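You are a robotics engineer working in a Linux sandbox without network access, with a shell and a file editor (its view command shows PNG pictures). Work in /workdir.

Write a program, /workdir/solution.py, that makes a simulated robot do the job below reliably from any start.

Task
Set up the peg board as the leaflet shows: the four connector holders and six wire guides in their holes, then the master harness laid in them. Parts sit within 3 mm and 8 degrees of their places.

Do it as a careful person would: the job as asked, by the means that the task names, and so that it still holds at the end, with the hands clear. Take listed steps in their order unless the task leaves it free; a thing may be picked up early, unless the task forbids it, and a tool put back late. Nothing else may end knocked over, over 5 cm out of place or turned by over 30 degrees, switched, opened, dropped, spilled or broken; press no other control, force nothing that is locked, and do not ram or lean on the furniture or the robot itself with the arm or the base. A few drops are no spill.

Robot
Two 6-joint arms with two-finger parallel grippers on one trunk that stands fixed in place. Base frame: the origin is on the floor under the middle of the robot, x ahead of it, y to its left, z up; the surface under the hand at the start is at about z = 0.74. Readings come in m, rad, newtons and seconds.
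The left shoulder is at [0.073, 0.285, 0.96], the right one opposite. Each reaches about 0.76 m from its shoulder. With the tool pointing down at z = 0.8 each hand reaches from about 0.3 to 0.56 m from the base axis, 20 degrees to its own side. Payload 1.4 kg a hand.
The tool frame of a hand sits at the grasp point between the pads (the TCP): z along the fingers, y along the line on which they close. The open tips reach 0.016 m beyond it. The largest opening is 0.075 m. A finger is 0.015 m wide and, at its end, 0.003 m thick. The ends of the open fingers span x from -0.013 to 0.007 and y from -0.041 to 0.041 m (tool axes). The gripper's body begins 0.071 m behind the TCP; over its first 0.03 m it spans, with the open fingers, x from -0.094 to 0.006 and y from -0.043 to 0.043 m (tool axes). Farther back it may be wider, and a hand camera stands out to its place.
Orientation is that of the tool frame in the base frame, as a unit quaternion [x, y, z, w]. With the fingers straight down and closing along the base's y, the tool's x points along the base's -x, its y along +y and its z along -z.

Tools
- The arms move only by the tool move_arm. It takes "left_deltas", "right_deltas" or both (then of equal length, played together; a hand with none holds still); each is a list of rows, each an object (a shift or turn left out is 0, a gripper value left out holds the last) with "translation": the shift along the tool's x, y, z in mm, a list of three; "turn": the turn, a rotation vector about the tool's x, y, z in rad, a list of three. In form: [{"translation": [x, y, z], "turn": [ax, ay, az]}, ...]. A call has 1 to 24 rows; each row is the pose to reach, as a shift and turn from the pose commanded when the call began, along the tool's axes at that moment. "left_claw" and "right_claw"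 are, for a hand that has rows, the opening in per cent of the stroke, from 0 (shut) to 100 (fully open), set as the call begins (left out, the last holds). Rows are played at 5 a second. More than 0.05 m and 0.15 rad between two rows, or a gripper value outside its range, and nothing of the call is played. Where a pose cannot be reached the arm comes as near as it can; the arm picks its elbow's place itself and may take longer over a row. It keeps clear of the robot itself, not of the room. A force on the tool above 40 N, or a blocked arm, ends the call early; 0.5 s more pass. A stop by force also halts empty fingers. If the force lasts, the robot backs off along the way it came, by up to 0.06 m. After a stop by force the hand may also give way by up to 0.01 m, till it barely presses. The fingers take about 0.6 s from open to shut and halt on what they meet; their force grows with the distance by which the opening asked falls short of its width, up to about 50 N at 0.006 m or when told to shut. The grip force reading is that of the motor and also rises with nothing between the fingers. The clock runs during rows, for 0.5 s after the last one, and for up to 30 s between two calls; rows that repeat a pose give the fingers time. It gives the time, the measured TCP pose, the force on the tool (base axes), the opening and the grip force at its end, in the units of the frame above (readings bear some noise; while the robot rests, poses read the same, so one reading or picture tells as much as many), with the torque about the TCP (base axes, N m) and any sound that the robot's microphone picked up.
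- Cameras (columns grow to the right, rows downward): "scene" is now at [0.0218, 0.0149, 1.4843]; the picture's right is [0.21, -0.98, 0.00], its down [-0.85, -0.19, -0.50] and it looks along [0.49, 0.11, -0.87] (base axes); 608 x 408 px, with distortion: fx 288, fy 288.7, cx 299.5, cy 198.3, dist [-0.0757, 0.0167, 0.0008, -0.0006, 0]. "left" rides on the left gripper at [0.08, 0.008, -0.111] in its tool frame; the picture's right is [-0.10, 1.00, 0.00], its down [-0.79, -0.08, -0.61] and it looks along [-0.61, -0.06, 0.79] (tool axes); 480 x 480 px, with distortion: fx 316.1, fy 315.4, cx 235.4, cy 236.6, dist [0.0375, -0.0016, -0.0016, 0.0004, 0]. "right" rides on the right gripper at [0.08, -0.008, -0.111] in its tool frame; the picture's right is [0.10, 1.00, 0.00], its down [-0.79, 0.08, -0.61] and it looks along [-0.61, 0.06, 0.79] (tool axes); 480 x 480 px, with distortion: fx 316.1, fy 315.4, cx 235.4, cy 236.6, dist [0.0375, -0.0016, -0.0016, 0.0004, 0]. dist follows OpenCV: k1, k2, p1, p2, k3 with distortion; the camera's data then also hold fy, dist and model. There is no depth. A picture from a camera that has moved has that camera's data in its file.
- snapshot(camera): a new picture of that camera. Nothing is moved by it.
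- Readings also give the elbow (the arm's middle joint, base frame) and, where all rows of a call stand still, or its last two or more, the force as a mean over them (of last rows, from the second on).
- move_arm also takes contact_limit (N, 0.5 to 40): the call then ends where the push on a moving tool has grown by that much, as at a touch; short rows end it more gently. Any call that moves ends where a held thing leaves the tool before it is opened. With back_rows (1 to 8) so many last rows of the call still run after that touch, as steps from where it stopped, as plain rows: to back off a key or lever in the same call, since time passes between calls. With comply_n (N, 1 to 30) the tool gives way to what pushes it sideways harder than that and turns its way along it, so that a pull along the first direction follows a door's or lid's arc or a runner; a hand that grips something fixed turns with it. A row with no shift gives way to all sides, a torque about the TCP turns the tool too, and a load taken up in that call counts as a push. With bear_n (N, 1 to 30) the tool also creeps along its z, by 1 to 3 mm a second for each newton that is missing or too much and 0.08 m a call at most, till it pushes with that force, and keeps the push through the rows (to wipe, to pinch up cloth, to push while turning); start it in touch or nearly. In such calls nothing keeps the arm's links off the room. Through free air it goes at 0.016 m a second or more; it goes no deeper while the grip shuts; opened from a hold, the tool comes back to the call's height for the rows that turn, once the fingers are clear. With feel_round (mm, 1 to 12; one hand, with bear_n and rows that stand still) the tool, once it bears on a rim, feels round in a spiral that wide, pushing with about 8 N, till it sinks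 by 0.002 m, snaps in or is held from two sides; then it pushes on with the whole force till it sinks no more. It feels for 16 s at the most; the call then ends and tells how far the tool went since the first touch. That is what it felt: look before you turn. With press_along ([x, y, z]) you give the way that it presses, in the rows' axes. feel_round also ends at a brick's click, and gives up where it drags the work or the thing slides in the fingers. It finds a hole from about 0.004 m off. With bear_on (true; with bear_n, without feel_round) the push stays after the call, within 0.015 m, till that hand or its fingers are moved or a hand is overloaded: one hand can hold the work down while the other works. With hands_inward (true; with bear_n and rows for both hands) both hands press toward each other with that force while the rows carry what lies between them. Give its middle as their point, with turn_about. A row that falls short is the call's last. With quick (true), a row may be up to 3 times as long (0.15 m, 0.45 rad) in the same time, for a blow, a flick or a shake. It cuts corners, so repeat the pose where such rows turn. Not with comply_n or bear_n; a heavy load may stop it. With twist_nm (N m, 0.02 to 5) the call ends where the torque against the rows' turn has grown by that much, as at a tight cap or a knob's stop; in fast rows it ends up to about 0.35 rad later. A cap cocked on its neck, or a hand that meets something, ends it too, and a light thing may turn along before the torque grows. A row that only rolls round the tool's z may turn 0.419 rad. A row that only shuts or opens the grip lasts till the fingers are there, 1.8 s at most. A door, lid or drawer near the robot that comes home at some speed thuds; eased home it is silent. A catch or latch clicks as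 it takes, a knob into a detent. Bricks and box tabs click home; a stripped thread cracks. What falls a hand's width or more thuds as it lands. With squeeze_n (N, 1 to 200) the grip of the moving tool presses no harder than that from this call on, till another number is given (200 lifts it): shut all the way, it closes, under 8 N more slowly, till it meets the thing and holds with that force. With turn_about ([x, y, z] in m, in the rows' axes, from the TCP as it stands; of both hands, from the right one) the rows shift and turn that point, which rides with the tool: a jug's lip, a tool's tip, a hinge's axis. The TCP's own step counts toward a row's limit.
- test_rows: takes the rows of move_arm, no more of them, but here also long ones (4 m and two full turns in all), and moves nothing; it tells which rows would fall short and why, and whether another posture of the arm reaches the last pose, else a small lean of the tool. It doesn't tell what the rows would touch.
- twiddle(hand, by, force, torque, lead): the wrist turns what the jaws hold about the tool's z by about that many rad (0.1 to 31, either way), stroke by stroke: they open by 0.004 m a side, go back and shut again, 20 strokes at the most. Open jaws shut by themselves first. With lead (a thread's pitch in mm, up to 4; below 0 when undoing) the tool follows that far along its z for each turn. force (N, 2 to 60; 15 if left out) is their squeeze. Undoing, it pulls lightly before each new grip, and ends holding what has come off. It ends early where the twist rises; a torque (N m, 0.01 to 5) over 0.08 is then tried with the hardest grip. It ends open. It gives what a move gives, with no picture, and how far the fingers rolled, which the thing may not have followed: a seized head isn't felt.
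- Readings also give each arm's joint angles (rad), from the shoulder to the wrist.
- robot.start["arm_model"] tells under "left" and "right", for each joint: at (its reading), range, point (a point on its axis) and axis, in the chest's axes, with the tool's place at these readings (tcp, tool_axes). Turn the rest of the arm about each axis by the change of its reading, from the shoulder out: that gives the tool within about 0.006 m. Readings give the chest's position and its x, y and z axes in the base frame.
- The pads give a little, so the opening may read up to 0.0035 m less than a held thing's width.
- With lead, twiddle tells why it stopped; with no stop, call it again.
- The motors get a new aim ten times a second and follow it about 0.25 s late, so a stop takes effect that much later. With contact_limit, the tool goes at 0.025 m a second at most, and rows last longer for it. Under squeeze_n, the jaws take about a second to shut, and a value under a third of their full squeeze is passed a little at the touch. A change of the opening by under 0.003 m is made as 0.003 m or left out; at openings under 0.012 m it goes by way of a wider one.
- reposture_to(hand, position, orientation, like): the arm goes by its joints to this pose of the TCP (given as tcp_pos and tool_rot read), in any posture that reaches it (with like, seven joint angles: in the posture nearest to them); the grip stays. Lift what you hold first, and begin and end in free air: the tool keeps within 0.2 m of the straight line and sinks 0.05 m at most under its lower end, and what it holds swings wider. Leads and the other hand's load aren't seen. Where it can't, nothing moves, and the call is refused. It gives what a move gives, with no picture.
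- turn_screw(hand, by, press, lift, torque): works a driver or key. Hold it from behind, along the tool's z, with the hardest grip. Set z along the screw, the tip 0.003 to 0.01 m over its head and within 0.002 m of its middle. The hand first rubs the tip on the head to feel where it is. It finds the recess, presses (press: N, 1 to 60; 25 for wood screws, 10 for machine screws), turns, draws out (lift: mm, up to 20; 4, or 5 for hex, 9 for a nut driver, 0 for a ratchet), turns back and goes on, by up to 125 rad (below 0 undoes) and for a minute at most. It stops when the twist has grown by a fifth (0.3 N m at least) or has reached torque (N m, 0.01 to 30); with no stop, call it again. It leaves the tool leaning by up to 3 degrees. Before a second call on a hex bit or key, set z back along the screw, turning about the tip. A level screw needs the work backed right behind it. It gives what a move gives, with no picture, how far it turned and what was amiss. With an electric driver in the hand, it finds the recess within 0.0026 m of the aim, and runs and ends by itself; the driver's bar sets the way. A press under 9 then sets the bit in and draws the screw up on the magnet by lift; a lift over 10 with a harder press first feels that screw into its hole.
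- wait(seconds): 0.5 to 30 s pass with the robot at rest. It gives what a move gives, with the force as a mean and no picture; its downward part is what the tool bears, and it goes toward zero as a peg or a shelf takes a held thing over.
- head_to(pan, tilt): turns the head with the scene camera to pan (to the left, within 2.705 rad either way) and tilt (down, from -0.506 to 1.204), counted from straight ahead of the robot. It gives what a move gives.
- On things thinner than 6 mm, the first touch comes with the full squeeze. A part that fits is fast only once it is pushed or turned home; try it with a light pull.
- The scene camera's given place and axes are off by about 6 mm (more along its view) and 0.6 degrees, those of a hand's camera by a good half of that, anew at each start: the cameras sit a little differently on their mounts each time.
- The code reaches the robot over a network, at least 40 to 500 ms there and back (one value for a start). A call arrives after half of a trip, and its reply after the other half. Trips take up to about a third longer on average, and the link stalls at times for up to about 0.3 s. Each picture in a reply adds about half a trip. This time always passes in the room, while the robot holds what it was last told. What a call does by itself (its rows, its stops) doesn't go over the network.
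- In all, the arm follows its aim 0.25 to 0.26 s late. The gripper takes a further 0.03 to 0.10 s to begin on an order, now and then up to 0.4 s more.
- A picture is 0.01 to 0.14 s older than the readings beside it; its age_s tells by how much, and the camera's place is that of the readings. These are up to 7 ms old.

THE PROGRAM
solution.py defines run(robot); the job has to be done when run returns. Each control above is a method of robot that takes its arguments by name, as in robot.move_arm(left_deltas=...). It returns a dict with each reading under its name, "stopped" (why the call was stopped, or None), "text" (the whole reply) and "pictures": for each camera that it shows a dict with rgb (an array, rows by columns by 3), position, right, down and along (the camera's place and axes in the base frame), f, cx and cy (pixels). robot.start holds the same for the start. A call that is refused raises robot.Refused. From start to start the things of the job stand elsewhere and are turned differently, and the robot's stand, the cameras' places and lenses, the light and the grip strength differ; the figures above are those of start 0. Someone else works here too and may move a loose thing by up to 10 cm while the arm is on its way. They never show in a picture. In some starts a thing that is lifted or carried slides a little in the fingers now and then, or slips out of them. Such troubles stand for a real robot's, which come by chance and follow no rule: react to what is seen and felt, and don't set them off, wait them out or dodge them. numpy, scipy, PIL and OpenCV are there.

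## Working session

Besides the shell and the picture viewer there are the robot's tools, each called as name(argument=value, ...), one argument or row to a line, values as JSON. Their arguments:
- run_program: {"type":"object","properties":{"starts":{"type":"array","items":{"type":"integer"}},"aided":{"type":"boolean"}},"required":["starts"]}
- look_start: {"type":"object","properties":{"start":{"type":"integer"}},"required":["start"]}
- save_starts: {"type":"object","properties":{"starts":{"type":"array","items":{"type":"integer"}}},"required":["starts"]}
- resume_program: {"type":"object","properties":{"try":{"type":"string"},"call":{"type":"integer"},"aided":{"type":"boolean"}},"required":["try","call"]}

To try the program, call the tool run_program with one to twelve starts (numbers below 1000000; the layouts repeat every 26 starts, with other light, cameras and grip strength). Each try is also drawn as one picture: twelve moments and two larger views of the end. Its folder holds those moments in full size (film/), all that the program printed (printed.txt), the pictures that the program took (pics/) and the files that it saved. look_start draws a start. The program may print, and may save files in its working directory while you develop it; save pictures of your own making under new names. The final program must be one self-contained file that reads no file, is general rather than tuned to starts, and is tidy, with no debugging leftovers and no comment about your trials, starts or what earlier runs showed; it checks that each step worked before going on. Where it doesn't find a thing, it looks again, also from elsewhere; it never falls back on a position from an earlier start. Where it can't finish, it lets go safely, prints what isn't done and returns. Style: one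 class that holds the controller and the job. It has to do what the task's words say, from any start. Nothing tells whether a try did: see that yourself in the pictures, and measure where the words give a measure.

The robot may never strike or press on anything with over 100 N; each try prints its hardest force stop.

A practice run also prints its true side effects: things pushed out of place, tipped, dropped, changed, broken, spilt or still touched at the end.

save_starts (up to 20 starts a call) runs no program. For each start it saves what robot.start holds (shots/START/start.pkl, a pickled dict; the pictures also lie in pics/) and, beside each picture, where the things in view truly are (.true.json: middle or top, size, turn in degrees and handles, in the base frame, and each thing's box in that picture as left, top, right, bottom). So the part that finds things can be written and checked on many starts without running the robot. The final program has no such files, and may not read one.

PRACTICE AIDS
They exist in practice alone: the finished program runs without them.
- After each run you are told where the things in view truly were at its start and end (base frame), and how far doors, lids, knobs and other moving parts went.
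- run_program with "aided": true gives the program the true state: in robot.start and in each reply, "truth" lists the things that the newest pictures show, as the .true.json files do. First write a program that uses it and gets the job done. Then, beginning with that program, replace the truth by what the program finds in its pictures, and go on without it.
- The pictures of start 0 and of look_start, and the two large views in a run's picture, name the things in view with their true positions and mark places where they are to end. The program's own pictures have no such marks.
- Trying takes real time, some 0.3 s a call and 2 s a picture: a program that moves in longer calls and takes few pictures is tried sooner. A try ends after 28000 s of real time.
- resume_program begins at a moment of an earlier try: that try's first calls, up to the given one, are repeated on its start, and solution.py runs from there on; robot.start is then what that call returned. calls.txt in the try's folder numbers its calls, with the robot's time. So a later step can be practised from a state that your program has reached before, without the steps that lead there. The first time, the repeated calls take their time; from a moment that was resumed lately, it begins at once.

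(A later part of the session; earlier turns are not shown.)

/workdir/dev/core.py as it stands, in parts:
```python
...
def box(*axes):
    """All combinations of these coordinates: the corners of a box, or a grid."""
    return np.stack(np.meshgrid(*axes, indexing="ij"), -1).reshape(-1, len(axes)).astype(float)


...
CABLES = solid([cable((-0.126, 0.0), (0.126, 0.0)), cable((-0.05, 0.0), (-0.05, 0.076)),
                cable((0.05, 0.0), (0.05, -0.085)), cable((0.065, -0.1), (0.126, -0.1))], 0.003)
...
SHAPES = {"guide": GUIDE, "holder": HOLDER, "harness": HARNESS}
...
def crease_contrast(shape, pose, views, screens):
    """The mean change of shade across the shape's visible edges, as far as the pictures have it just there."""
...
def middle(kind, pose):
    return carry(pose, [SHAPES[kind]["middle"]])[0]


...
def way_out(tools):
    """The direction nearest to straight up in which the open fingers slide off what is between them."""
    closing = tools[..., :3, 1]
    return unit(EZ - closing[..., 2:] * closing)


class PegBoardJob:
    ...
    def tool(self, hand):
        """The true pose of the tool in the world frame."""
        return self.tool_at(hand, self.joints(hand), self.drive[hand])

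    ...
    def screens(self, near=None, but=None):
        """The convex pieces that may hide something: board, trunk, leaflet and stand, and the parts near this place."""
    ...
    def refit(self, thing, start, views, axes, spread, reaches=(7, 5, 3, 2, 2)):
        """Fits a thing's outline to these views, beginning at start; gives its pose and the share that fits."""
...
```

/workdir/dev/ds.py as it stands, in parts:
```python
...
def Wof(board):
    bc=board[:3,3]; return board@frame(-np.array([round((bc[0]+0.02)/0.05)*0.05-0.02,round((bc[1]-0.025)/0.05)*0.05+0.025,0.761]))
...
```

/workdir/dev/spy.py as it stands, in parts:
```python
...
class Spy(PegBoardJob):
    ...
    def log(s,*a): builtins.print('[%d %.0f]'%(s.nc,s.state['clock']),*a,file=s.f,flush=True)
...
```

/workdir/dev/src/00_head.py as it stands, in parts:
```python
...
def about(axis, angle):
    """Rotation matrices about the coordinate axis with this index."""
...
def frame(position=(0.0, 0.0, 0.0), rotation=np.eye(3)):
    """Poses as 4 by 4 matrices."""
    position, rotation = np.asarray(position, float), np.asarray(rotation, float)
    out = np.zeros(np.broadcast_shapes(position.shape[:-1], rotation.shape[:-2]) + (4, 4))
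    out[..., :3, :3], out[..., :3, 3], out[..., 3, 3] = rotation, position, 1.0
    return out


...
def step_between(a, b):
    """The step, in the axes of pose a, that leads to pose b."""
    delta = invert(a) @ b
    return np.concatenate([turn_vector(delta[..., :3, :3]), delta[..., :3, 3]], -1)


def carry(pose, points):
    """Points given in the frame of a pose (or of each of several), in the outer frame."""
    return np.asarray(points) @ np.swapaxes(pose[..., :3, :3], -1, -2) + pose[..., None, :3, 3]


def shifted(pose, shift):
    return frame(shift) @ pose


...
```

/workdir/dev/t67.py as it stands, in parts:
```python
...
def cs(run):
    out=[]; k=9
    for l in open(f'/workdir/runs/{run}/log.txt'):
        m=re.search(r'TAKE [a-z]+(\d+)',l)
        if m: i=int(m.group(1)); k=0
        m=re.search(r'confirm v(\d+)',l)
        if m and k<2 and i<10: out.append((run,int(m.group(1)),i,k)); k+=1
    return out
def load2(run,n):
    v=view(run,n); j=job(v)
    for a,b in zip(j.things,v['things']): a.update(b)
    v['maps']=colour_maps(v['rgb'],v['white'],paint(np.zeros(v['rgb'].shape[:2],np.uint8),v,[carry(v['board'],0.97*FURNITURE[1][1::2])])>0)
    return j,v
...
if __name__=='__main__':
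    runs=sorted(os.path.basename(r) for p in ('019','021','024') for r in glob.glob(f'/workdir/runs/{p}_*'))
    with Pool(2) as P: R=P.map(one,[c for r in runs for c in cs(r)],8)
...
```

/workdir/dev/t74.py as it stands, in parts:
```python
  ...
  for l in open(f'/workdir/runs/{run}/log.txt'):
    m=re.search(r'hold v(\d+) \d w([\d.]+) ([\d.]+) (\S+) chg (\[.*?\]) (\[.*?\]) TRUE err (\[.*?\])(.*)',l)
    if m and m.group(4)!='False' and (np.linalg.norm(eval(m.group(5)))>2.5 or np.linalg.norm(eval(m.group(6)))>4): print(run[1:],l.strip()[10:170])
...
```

View /tmp/a.png

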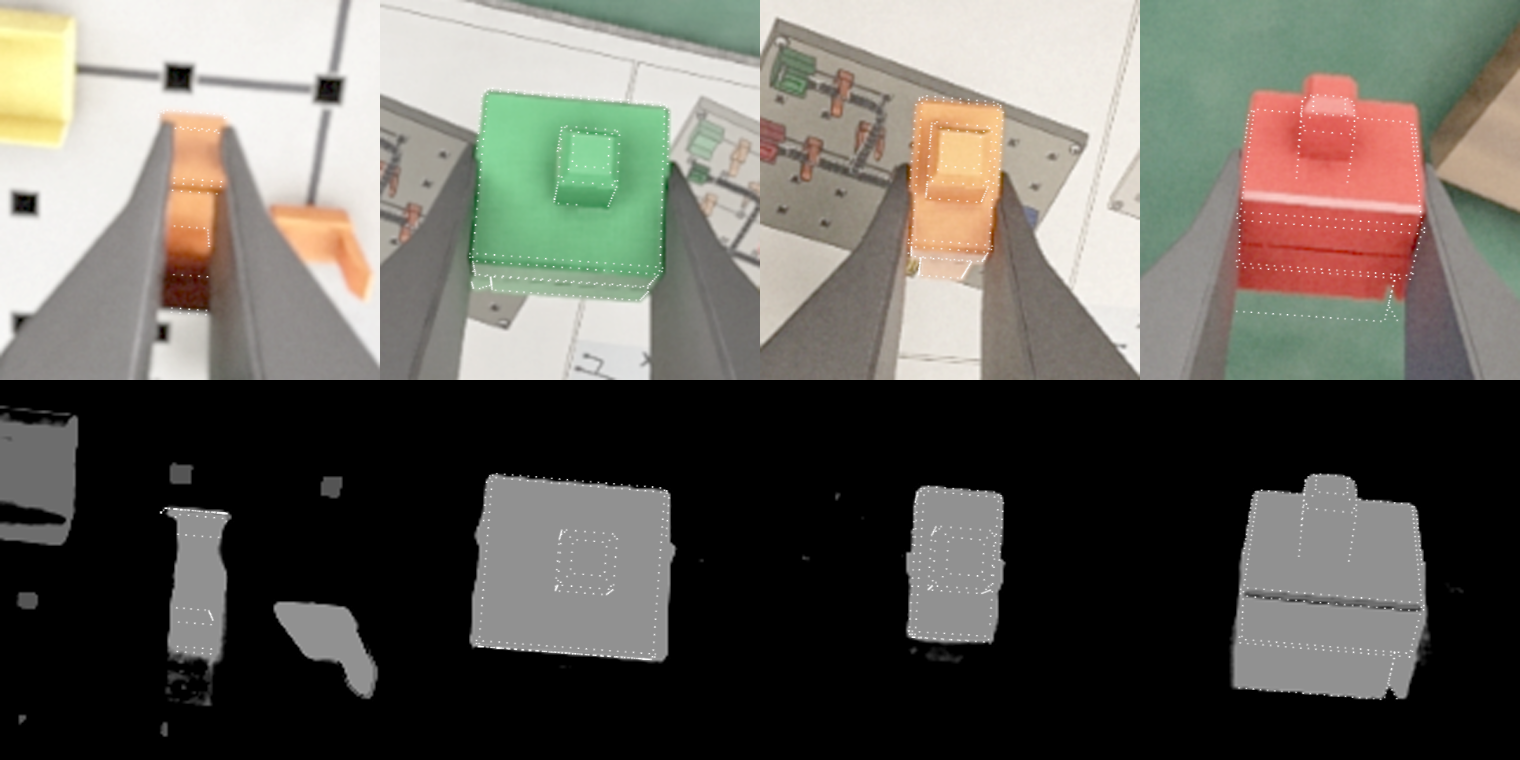

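```bash
cd /workdir/dev; export OMP_NUM_THREADS=1 OPENBLAS_NUM_THREADS=1; cat > t76.py <<'E'
from t67 import *
np.set_printoptions(precision=1,suppress=True,linewidth=200)
runs=sorted(os.path.basename(r) for p in ('018','019','020','021','024') for r in glob.glob(f'/workdir/runs/{p}_*'))
C=[]
for run in runs:
  if not os.path.exists(f'/workdir/runs/{run}/log.txt'): continue
  for l in open(f'/workdir/runs/{run}/log.txt'):
    m=re.search(r'hold v(\d+) \d w([\d.]+) ([\d.]+) (\S+) chg',l)
    if m and m.group(4)!='False' and float(m.group(4))-float(m.group(3))>0.04: C.append((run,int(m.group(1))))
def one(c):
    j,v=load2(*c); i,g=v['held']; thing=j.things[i]; kind=thing['kind']; tool=v['tool']; start=tool@g; scale=0.3 if i==10 else 1.0
    tr=[x for x in v['truth'] if kind in x['name']]
    if not tr: return
    tc=carry(Wof(v['board']),[x['centre'] for x in tr]); tc=tc[np.linalg.norm(tc-start[:3,3],axis=1).argmin()]
    p0,s0=j.refit(thing,start,[v],tool,(0.01,0.025*scale,0.01*scale,0.001,0.0004,0.001),(5,3,2,2)); fits=[(p0,s0)]
    for drop,pitch in box((0.0,0.006,0.012),scale*np.array([0,-0.3,0.3])):
        fits.append(j.refit(thing,shifted(tool@frame(rotation=about(1,pitch))@g,-drop*way_out(tool)),[v],tool,(0.06,0.2,0.06,0.006,0.0012,0.006),(12,9,7,5,3,2,2)))
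    sc=j.screens(start[:3,3],thing)
    return c,kind,v['fixed'],np.array([[s,crease_contrast(CABLES if i==10 else SHAPES[kind],p,[v],sc),np.linalg.norm(step_between(start,p)[:3]),np.linalg.norm(step_between(start,p)[3:]),1000*np.linalg.norm(middle(kind,p)-tc)] for p,s in fits])
with Pool(2) as P: R=[r for r in P.map(one,C) if r]
pickle.dump(R,open('/tmp/R76.pkl','wb'))
for c,kind,fx,A in R:
    g=A[1:,0]-A[0,0]-0.5*A[1:,2]; k=1+g.argmax()
    if g.max()>0.03: print(c[0][1:].replace('start',''),c[1],kind[:4],int(fx),'err %.1f > %.1f'%(A[0,4],A[k,4]),'share %.2f > %.2f'%(A[0,0],A[k,0]),'crease %.2f > %.2f'%(A[0,1],A[k,1]),'rot %.0f sh %.1f'%(np.degrees(A[k,2]),1000*A[k,3]),'gain %.2f'%g.max(),'BAD' if A[k,4]>A[0,4]+1.5 else '')
E
python3 t76.py
```

```text
18_11 74 hold 1 err 1.1 > 3.1 share 0.77 > 0.82 crease 0.84 > 0.82 rot 2 sh 2.2 gain 0.03 BAD
18_11 159 harn 1 err 3.5 > 2.2 share 0.44 > 0.54 crease 0.91 > 0.89 rot 2 sh 5.4 gain 0.08 
18_2 50 hold 1 err 0.4 > 3.1 share 0.78 > 0.85 crease 0.94 > 0.93 rot 0 sh 4.1 gain 0.06 BAD
18_2 142 guid 1 err 2.8 > 0.7 share 0.85 > 0.93 crease 0.90 > 0.90 rot 1 sh 4.4 gain 0.08 
18_3 64 hold 1 err 8.1 > 0.6 share 0.32 > 0.89 crease 0.81 > 0.93 rot 4 sh 9.4 gain 0.54 
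18_4 66 hold 1 err 3.0 > 0.2 share 0.52 > 0.86 crease 0.88 > 0.93 rot 1 sh 4.3 gain 0.33 
18_4 94 guid 1 err 3.5 > 0.3 share 0.80 > 0.94 crease 0.95 > 0.94 rot 0 sh 5.0 gain 0.14 
18_4 108 guid 1 err 9.3 > 1.0 share 0.41 > 0.88 crease 0.73 > 0.85 rot 0 sh 10.2 gain 0.47 
18_5 129 harn 0 err 2.4 > 1.7 share 0.66 > 0.70 crease 0.86 > 0.85 rot 0 sh 2.4 gain 0.03 
18_6 111 guid 1 err 1.5 > 1.4 share 0.56 > 0.63 crease 0.89 > 0.90 rot 2 sh 3.1 gain 0.05 
18_7 67 hold 1 err 6.1 > 0.4 share 0.35 > 0.86 crease 0.49 > 0.86 rot 2 sh 6.3 gain 0.50 
18_7 89 hold 1 err 7.2 > 0.3 share 0.58 > 0.93 crease 0.85 > 0.89 rot 5 sh 8.1 gain 0.31 
18_8 61 hold 1 err 5.8 > 1.5 share 0.35 > 0.78 crease 0.68 > 0.87 rot 4 sh 8.3 gain 0.40 
18_8 138 harn 0 err 5.8 > 2.0 share 0.56 > 0.79 crease 0.80 > 0.88 rot 7 sh 5.2 gain 0.17 
18_8 146 harn 1 err 1.4 > 3.0 share 0.45 > 0.57 crease 0.88 > 0.87 rot 2 sh 4.5 gain 0.10 BAD
18_9 91 guid 1 err 6.2 > 0.4 share 0.27 > 0.92 crease 0.51 > 0.87 rot 2 sh 7.2 gain 0.64 
19_12 45 hold 0 err 1.4 > 0.8 share 0.61 > 0.82 crease 0.69 > 0.79 rot 4 sh 3.0 gain 0.18 
19_12 116 guid 0 err 1.7 > 1.6 share 0.40 > 0.94 crease 0.55 > 0.76 rot 10 sh 2.2 gain 0.46 
19_12 124 guid 0 err 1.1 > 3.5 share 0.58 > 0.94 crease 0.76 > 0.73 rot 8 sh 4.1 gain 0.29 BAD
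19_12 168 harn 1 err 1.2 > 2.9 share 0.53 > 0.63 crease 0.85 > 0.85 rot 1 sh 4.3 gain 0.09 BAD
19_13 57 hold 1 err 0.8 > 3.5 share 0.74 > 0.81 crease 0.90 > 0.82 rot 4 sh 3.7 gain 0.03 BAD
19_16 72 hold 0 err 6.2 > 2.6 share 0.38 > 0.92 crease 0.54 > 0.88 rot 1 sh 5.0 gain 0.53 
19_16 87 hold 0 err 1.8 > 7.6 share 0.52 > 0.89 crease 0.85 > 0.76 rot 13 sh 7.5 gain 0.26 BAD
19_16 109 guid 1 err 0.9 > 0.9 share 0.74 > 0.86 crease 0.88 > 0.93 rot 1 sh 3.1 gain 0.11 
19_17 136 harn 1 err 2.0 > 12.0 share 0.40 > 0.61 crease 0.87 > 0.83 rot 4 sh 12.4 gain 0.17 BAD
19_18 47 hold 0 err 1.1 > 1.5 share 0.73 > 0.93 crease 0.91 > 0.92 rot 0 sh 3.8 gain 0.20 
19_18 61 hold 1 err 0.3 > 2.3 share 0.71 > 0.81 crease 0.93 > 0.58 rot 7 sh 2.7 gain 0.03 BAD
19_18 98 guid 0 err 1.4 > 1.4 share 0.71 > 0.76 crease 0.83 > 0.82 rot 2 sh 0.5 gain 0.03 
19_19 124 guid 0 err 1.2 > 1.3 share 0.55 > 0.62 crease 0.87 > 0.84 rot 2 sh 1.6 gain 0.05 
19_2 50 hold 1 err 1.1 > 4.2 share 0.76 > 0.81 crease 0.94 > 0.90 rot 0 sh 4.4 gain 0.05 BAD
19_2 104 guid 1 err 2.5 > 1.3 share 0.68 > 0.82 crease 0.91 > 0.94 rot 1 sh 3.4 gain 0.13 
19_26 121 guid 0 err 1.9 > 2.6 share 0.74 > 0.85 crease 0.87 > 0.86 rot 1 sh 2.9 gain 0.10 
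19_26 169 harn 1 err 0.9 > 4.6 share 0.57 > 0.70 crease 0.80 > 0.85 rot 2 sh 4.3 gain 0.11 BAD
19_6 56 hold 0 err 2.8 > 2.3 share 0.75 > 0.83 crease 0.88 > 0.88 rot 2 sh 1.4 gain 0.06 
19_6 138 guid 1 err 0.4 > 0.8 share 0.73 > 0.80 crease 0.93 > 0.90 rot 3 sh 1.6 gain 0.05 
20_30 117 guid 1 err 0.7 > 0.4 share 0.59 > 0.68 crease 0.86 > 0.86 rot 0 sh 0.5 gain 0.09 
20_33 60 hold 1 err 1.9 > 0.6 share 0.73 > 0.84 crease 0.80 > 0.79 rot 4 sh 2.5 gain 0.08 
20_33 74 hold 0 err 7.1 > 0.8 share 0.49 > 0.89 crease 0.60 > 0.88 rot 1 sh 8.6 gain 0.40 
20_37 89 hold 1 err 1.0 > 0.6 share 0.84 > 0.90 crease 0.75 > 0.77 rot 2 sh 0.8 gain 0.04 
21_28 50 hold 1 err 0.8 > 4.9 share 0.72 > 0.77 crease 0.93 > 0.97 rot 1 sh 4.9 gain 0.04 BAD
21_32 111 guid 1 err 1.0 > 2.8 share 0.59 > 0.64 crease 0.90 > 0.93 rot 1 sh 1.8 gain 0.04 BAD
21_38 55 hold 0 err 2.0 > 2.3 share 0.74 > 0.83 crease 0.90 > 0.85 rot 8 sh 3.2 gain 0.03 
21_38 124 guid 1 err 1.1 > 2.6 share 0.64 > 0.75 crease 0.94 > 0.95 rot 2 sh 1.6 gain 0.09 BAD
21_38 125 guid 1 err 1.1 > 2.5 share 0.59 > 0.66 crease 0.95 > 0.95 rot 2 sh 1.3 gain 0.06 
21_38 129 guid 0 err 1.0 > 4.4 share 0.53 > 0.93 crease 0.83 > 0.75 rot 9 sh 4.1 gain 0.32 BAD
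21_39 50 hold 1 err 0.6 > 3.0 share 0.81 > 0.86 crease 0.90 > 0.88 rot 1 sh 3.6 gain 0.05 BAD
21_39 111 guid 1 err 1.0 > 0.6 share 0.75 > 0.80 crease 0.92 > 0.89 rot 1 sh 0.6 gain 0.04 
21_42 75 hold 0 err 1.8 > 7.4 share 0.55 > 0.85 crease 0.87 > 0.81 rot 13 sh 6.9 gain 0.19 BAD
21_45 98 hold 1 err 4.6 > 1.0 share 0.28 > 0.95 crease 0.51 > 0.90 rot 2 sh 5.3 gain 0.66 
21_52 81 hold 1 err 1.2 > 0.8 share 0.82 > 0.94 crease 0.91 > 0.91 rot 3 sh 1.2 gain 0.09 
21_52 97 hold 1 err 3.2 > 0.6 share 0.61 > 0.87 crease 0.66 > 0.74 rot 5 sh 3.9 gain 0.22 
21_56 102 guid 1 err 2.1 > 0.8 share 0.81 > 0.86 crease 0.75 > 0.75 rot 1 sh 2.1 gain 0.04 
21_56 108 guid 1 err 1.1 > 14.8 share 0.61 > 0.75 crease 0.90 > 0.83 rot 10 sh 15.7 gain 0.06 BAD
21_56 109 guid 1 err 0.7 > 14.6 share 0.62 > 0.79 crease 0.90 > 0.72 rot 10 sh 14.9 gain 0.09 BAD
24_101 129 guid 1 err 4.4 > 0.8 share 0.32 > 0.92 crease 0.54 > 0.92 rot 1 sh 5.5 gain 0.60 
24_24 112 guid 1 err 0.7 > 10.6 share 0.64 > 0.87 crease 0.83 > 0.91 rot 17 sh 11.5 gain 0.08 BAD
24_24 169 harn 0 err 1.4 > 2.5 share 0.66 > 0.74 crease 0.90 > 0.90 rot 0 sh 1.6 gain 0.07 
24_49 144 guid 1 err 0.6 > 1.8 share 0.51 > 0.70 crease 0.94 > 0.89 rot 7 sh 0.6 gain 0.12 
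24_49 167 harn 0 err 2.0 > 2.1 share 0.51 > 0.60 crease 0.90 > 0.89 rot 2 sh 3.8 gain 0.06 
24_49 169 harn 1 err 1.1 > 3.1 share 0.57 > 0.67 crease 0.89 > 0.89 rot 1 sh 2.7 gain 0.10 BAD
24_50 102 guid 0 err 8.7 > 4.1 share 0.41 > 0.93 crease 0.47 > 0.89 rot 1 sh 6.3 gain 0.51 
24_50 110 guid 1 err 1.0 > 11.4 share 0.71 > 0.91 crease 0.70 > 0.81 rot 15 sh 12.6 gain 0.07 BAD
24_75 82 hold 0 err 1.8 > 2.2 share 0.73 > 0.79 crease 0.90 > 0.92 rot 3 sh 1.1 gain 0.03 
24_75 84 hold 1 err 0.7 > 4.2 share 0.74 > 0.80 crease 0.75 > 0.79 rot 3 sh 3.8 gain 0.03 BAD
```

```bash
cd /workdir/dev; ls; wc -l src/*; cat src/35_handle.py
```

```text
__pycache__
bench.py
build.py
cal.py
cal2.py
cal3.py
cal4.py
core.py
core_pre_tidy.py
drop.py
ds.py
dv.py
ed.py
eq.py
eqc.py
exp1.py
exp2.py
exp3.py
exp4.py
exp5.py
exp6.py
exp7.py
final_v1.py
fr.py
fr2.py
fr3.py
k0.py
kin.py
lint.py
plot.py
rec.py
rp.py
sm.sh
spy.py
src
src_old1
src_old2
src_old3
src_old4
src_old5
src_old6
src_old7
st.py
t1.py
t10.py
t11.py
t12.py
t13.py
t2.py
t20.py
t21.py
t22.py
t23.py
t24.py
t25.py
t26.py
t27.py
t28.py
t3.py
t30.py
t31.py
t32.py
t33.py
t34.py
t35.py
t36.py
t37.py
t38.py
t39.py
t4.py
t40.py
t41.py
t42.py
t43.py
t44.py
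t45.py
t46.py
t47.py
t48.py
t5.py
t50.py
t51.py
t52.py
t6.py
t60.py
t61.py
t62.py
t63.py
t64.py
t65.py
t66.py
t67.py
t68.py
t69.py
t7.py
t70.py
t71.py
t72.py
t73.py
t74.py
t75.py
t76.py
t8.py
t9.py
tidy1.py
tidy2.py
tp.py
util.py
   265 src/00_head.py
   206 src/10_shapes.py
   241 src/20_vision.py
    86 src/25_grasps.py
    29 src/30_class.py
   200 src/31_arm.py
   242 src/32_board.py
   299 src/33_scene.py
   124 src/34_plan.py
   178 src/35_handle.py
   149 src/36_job.py
  2019 total

    # ---------------------------------------------------------------- taking and placing

    def confirm(self, hand, thing, doubt):
        """Looks whether a thing is still where it was; gives its pose, and that pose as the arm has to take it."""
        view, pose = self.look(hand), thing["pose"]
        lean = 0.002 if tilt(pose) < 0.02 else 0.03
        axes, spin = frame(middle(thing["kind"], pose)), 0.01 if thing is self.harness else 0.04
        pose, share = self.refit(thing, pose, [view], axes, (lean, lean, spin, *doubt))
        if share < 0.4:
            self.note(thing, None)
            raise RuntimeError("the %s %s is not where it was" % (thing["colour"], thing["kind"]))
        return pose, self.tool(hand) @ invert(view["tool"]) @ pose

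    def take(self, thing, hand, grasp, target):
        """Picks a thing up with this hand and grasp, to bring it to the target."""
        kind, origin = thing["kind"], thing["pose"]
        square = {name: column[[grasp]] for name, column in GRASPS[kind].items()}
        costs, gaps = self.pick_costs(hand, thing, square)[..., 0]
        skew, gap, width = SKEWS[costs.argmin()], gaps[costs.argmin()], square["width"][0]
        grip, span = (skewed(square, skew)[name][0] for name in ("pose", "width"))
        rise = FREE_HEIGHT - lowest(kind, origin)
        thing["moves"] += 1
        thing["failed"].append(grasp)
        self.use(hand)
        self.opening[hand] = FULL_OPENING
        self.hover(hand, origin @ grip, rise)
        thing["pose"], pose = self.confirm(hand, thing, (0.003, 0.003, 0.001))
        self.set_opening(hand, span + 2 * gap)
        self.glide(hand, shifted(pose @ grip, 0.04 * way_out(pose @ grip)), pace=0.012, learn=True)
        thing["pose"], pose = self.confirm(hand, thing, (0.002, 0.002, 0.001))
        tool = shifted(pose @ grip, -CABLE_DIP * EZ * (thing is self.harness))
        self.settle(hand, shifted(tool, 0.025 * way_out(tool)), 0.0015)
        if np.linalg.norm(self.glide(hand, tool, pace=0.005)[3:]) > 0.0015:
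            self.glide(hand, tool, pace=0.005)
        error = step_between(self.tool(hand), pose @ grip) * [0, 1, 0, 1, 0, 1]
        self.set_opening(hand, 0.0)
        excess = self.width(hand) + PAD_GIVE - width
        if not -0.0025 < excess < span - width + 0.0025:
            self.set_opening(hand, span + 2 * gap)
            self.note(thing, None)
            raise RuntimeError("the fingers did not get the %s %s" % (thing["colour"], kind))
        grip = skewed(square, skew * np.clip(excess / (span - width + 1e-6), 0, 1))["pose"][0]
        self.held = {"thing": thing, "hand": hand, "in hand": nudge(error) @ invert(grip), "share": 0.0,
                     "askew": np.linalg.norm(skew), "origin": thing["pose"], "target": target, "tries": 0}
        thing.update(pose=None, seat=None, failed=[])
        self.withdraw(hand, rise)
        self.check_hold(hand)

    def check_hold(self, hand):
        """Looks how the held thing sits in the fingers; gives its pose in the tool's frame as the arm reckons it."""
        held, thing = self.held, self.held["thing"]
        if self.width(hand) < 0.002:
            self.held = None
            raise RuntimeError("the %s %s has slipped out" % (thing["colour"], thing["kind"]))
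        view = self.look(hand)
        tool, scale = view["tool"], 0.3 if thing is self.harness else 1.0
        start, spread = tool @ held["in hand"], (0.01, 0.025 * scale, 0.01 * scale, 0.001, 0.0004, 0.001)
        pose, share = self.refit(thing, start, [view], tool, spread, (5, 3, 2, 2))
        if share < max(0.75, held["share"] - 0.05):
            fall, twist = -way_out(tool), 0.035 + 0.5 * held["askew"]
            slides = [shifted(tool @ frame(rotation=about(1, pitch)) @ held["in hand"], drop * fall)
                      for drop, pitch in box((0.0, 0.006, 0.012), scale * np.array([0.0, -0.3, 0.3]))]
            spread = twist, 0.2, twist, 0.006, 0.02 * twist, 0.006
            fits = [self.refit(thing, slid, [view], tool, spread, (12, 9, 7, 5, 3, 2, 2)) for slid in slides]
            gains = [fit[1] - share - 0.5 * np.linalg.norm(step_between(start, fit[0])[:3]) for fit in fits]
            if max(gains) > 0.07:
                pose, share = fits[np.argmax(gains)]
        held.update({"in hand": invert(tool) @ pose, "share": share})
        return invert(self.tool(hand)) @ pose

    def choose_place(self, hand):
        """The best place for the held thing as it sits in the fingers now, and the gap to open by there."""
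        held, thing, kind = self.held, self.held["thing"], self.held["thing"]["kind"]
        blocks, best = self.obstacles(), (np.inf, None, None)
        grasps = {"pose": invert(held["in hand"])[None], "width": np.array([self.width(hand) + PAD_GIVE]),
                  "cost": np.zeros(1)}
        seats = self.vacant(thing, list(self.goals(thing).values()), blocks, 0.001)
        choices = [likenesses(kind, held["target"]), seats] if held["tries"] <= 3 else []
        choices += [self.vacant(thing, self.spare_holes(thing), blocks), likenesses(kind, held["origin"]),
                    self.vacant(thing, self.resting_places(thing), blocks)]
        for slack, poses in itertools.product((1.0, 2.5), choices):
            for pose in poses:
                costs, gaps = self.grasp_costs(hand, kind, pose, grasps, blocks, slack=slack)
                best = min(best, (costs[0], pose, gaps[0]), key=lambda entry: entry[0])
            if best[1] is not None and (held["tries"] <= 5 or self.random.random() < 0.5):
                break
        if best[1] is None:
            raise RuntimeError("there is no place for the %s %s" % (thing["colour"], kind))
        return best[1:]

    def put(self):
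        """Brings the held thing to its place, lets go of it and looks how it sits."""
        hand, thing, kind = self.held["hand"], self.held["thing"], self.held["thing"]["kind"]
        self.held["tries"] += 1
        target = None
        for _ in range(3):
            place, gap = self.choose_place(hand)
            if target is not None and np.allclose(place, target):
                break
            target, rise = place, FREE_HEIGHT - lowest(kind, place)
            self.hover(hand, target @ invert(self.held["in hand"]), rise)
            self.check_hold(hand)
        in_hole = tilt(target) < 0.01 and abs(target[2, 3] - BOARD_Z) < 0.003 and thing is not self.harness
        if in_hole:
            self.insert(hand, target)
        else:
            self.lay(hand, target)
        self.relax(hand)
        self.set_opening(hand, self.width(hand) + PAD_GIVE + 2 * gap)
        self.held, thing["pose"], self.inspected = None, target, False
        self.withdraw(hand, rise)
        self.set_opening(hand, FULL_OPENING)
        if in_hole:
            self.note(thing, self.confirm(hand, thing, (0.001, 0.001, 0.0015))[0])
        else:
            thing["rough"] = True

    def approach(self, hand, target, height):
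        """Brings the held thing to this height over its target and looks how it is held there."""
        before = self.held["in hand"]
        self.glide(hand, shifted(target, height * EZ) @ invert(before), pace=0.012, learn=True)
        grip = self.check_hold(hand)
        if np.linalg.norm(step_between(before, self.held["in hand"]) * np.repeat([0.04, 1.0], 3)) > 0.005:
            raise RuntimeError("the %s has slid in the fingers" % self.held["thing"]["kind"])
        return grip

    def lay(self, hand, target):
        """Lowers the held thing until it rests at the target."""
        lengthwise = target[:3, 0] * (self.held["thing"] is self.harness)
        for offset in (0.0, 0.0025, -0.0025):
            grip, aim = self.approach(hand, target, 0.034), shifted(target, offset * lengthwise)
            for height in (0.031, 0.017):
                self.settle(hand, shifted(aim, height * EZ) @ invert(grip), 0.0015, lever=0.15)
            self.glide(hand, shifted(aim, -0.003 * EZ) @ invert(grip), pace=0.004)
            if (self.tool(hand) @ grip)[2, 3] < target[2, 3] + 0.003:
                return
        raise RuntimeError("the %s does not go down into its place" % self.held["thing"]["kind"])

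    def insert(self, hand, target):
        """Puts the held part's peg into the hole at the target; where it misses, it tries close beside."""
        for offset in SEARCH_PATTERN:
            grip = self.approach(hand, target, PEG_LENGTH + 0.011)
            across = unit(self.tool(hand)[:3, 1] * [1, 1, 0])
            aim, tip = shifted(target, offset @ [np.cross(across, EZ), across]), carry(grip, PEG_TIP)
            self.glide(hand, shifted(aim, (PEG_LENGTH + 0.005) * EZ) @ invert(grip), learn=True)
            self.land(hand, tip, aim[:3, 3] - 0.0005 * EZ)
            for push in (-0.005, 0.005, 0.015, 0.028):
                self.glide(hand, shifted(aim, -push * EZ) @ invert(grip), pace=0.005)
                depth = target[2, 3] - carry(self.tool(hand), tip)[0, 2]
                if depth < (0.002 if push < 0.01 else 0.006) or depth > PEG_LENGTH - 0.001:
                    break
            if depth > 0.008:
                return
            self.relax(hand)
            self.glide(hand, shifted(self.tool(hand), 0.009 * EZ))
        raise RuntimeError("the peg does not go into its hole")

    def land(self, hand, tip, mouth):
        """Lowers a point of the tool through mouth by the shoulder alone, after lining it up with two other joints.

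        The joints' friction spoils any fine motion of all joints at once, but holds those still that are not to move.
        """
        for tries_left in range(6, -1, -1):
            q, point = self.joints(hand), carry(self.tool(hand), tip)[0]
            _, pivots, axes = arm_chain(hand, q)
            slopes = np.cross(axes, point - pivots)
            fall = slopes[1] / slopes[1, 2]
            miss = (mouth - point - fall * (mouth - point)[2])[:2]
            level = (slopes - np.outer(slopes[:, 2], fall))[:, :2]
            if np.abs(miss).max() < 0.0005 or not tries_left:
                break
            pair = max(([3, 4], [2, 4], [3, 0], [2, 0]), key=lambda two: min(np.linalg.svd(level[two])[1][-1], 0.1))
            change = np.linalg.solve(level[pair].T, miss)
            q[pair] += np.clip(change, -0.03, 0.03) * (np.abs(change) * np.linalg.norm(level[pair], axis=1) > 0.0004)
            self.follow(hand, [q], learn=True)
        drop = (mouth[2] - 0.004 - point[2]) / slopes[1, 2]
        self.follow(hand, q + np.outer([0.35, 0.7, 1.0], np.eye(6)[1] * drop))
```

```bash
cd /workdir/dev; cat t76.py; ls -la /tmp/R76.pkl; cat ed.py; cat build.py
```

```text
from t67 import *
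np.set_printoptions(precision=1,suppress=True,linewidth=200)
runs=sorted(os.path.basename(r) for p in ('018','019','020','021','024') for r in glob.glob(f'/workdir/runs/{p}_*'))
C=[]
for run in runs:
  if not os.path.exists(f'/workdir/runs/{run}/log.txt'): continue
  for l in open(f'/workdir/runs/{run}/log.txt'):
    m=re.search(r'hold v(\d+) \d w([\d.]+) ([\d.]+) (\S+) chg',l)
    if m and m.group(4)!='False' and float(m.group(4))-float(m.group(3))>0.04: C.append((run,int(m.group(1))))
def one(c):
    j,v=load2(*c); i,g=v['held']; thing=j.things[i]; kind=thing['kind']; tool=v['tool']; start=tool@g; scale=0.3 if i==10 else 1.0
    tr=[x for x in v['truth'] if kind in x['name']]
    if not tr: return
    tc=carry(Wof(v['board']),[x['centre'] for x in tr]); tc=tc[np.linalg.norm(tc-start[:3,3],axis=1).argmin()]
    p0,s0=j.refit(thing,start,[v],tool,(0.01,0.025*scale,0.01*scale,0.001,0.0004,0.001),(5,3,2,2)); fits=[(p0,s0)]
    for drop,pitch in box((0.0,0.006,0.012),scale*np.array([0,-0.3,0.3])):
        fits.append(j.refit(thing,shifted(tool@frame(rotation=about(1,pitch))@g,-drop*way_out(tool)),[v],tool,(0.06,0.2,0.06,0.006,0.0012,0.006),(12,9,7,5,3,2,2)))
    sc=j.screens(start[:3,3],thing)
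    return c,kind,v['fixed'],np.array([[s,crease_contrast(CABLES if i==10 else SHAPES[kind],p,[v],sc),np.linalg.norm(step_between(start,p)[:3]),np.linalg.norm(step_between(start,p)[3:]),1000*np.linalg.norm(middle(kind,p)-tc)] for p,s in fits])
with Pool(2) as P: R=[r for r in P.map(one,C) if r]
pickle.dump(R,open('/tmp/R76.pkl','wb'))
for c,kind,fx,A in R:
    g=A[1:,0]-A[0,0]-0.5*A[1:,2]; k=1+g.argmax()
    if g.max()>0.03: print(c[0][1:].replace('start',''),c[1],kind[:4],int(fx),'err %.1f > %.1f'%(A[0,4],A[k,4]),'share %.2f > %.2f'%(A[0,0],A[k,0]),'crease %.2f > %.2f'%(A[0,1],A[k,1]),'rot %.0f sh %.1f'%(np.degrees(A[k,2]),1000*A[k,3]),'gain %.2f'%g.max(),'BAD' if A[k,4]>A[0,4]+1.5 else '')
-rw-r--r-- 1 agent agent 52087 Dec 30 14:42 /tmp/R76.pkl
import glob
def sub(old,new,n=1):
    hits=[(p,open(p).read()) for p in sorted(glob.glob('/workdir/dev/src/*.py'))]; hits=[(p,s) for p,s in hits if old in s]
    assert sum(s.count(old) for p,s in hits)==n,(old,[(p,s.count(old)) for p,s in hits])
    for p,s in hits: open(p,'w').write(s.replace(old,new))
def method(name,new):
    import re
    for p in sorted(glob.glob('/workdir/dev/src/*.py')):
        s=open(p).read(); m=re.search(r'^( *)def %s\('%name,s,re.M)
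        if m:
            ind=m.group(1); e=re.search(r'\n\n+(?= {0,%d}\S)'%len(ind),s[m.end():]); end=m.end()+e.start()+1 if e else len(s)
            open(p,'w').write(s[:m.start()]+new.strip('\n')+'\n'+s[end:]); return
    raise KeyError(name)
import glob, sys
parts=[open(f).read() for f in sorted(glob.glob('/workdir/dev/src/*.py'))]
core=''.join(parts)
open('/workdir/dev/core.py','w').write(core)
if len(sys.argv)>1:
    extra=''.join(open('/workdir/dev/'+f).read() for f in sys.argv[1:])
    open('/workdir/solution.py','w').write(core+'\n'+extra)
else:
    open('/workdir/solution.py','w').write(core)
```

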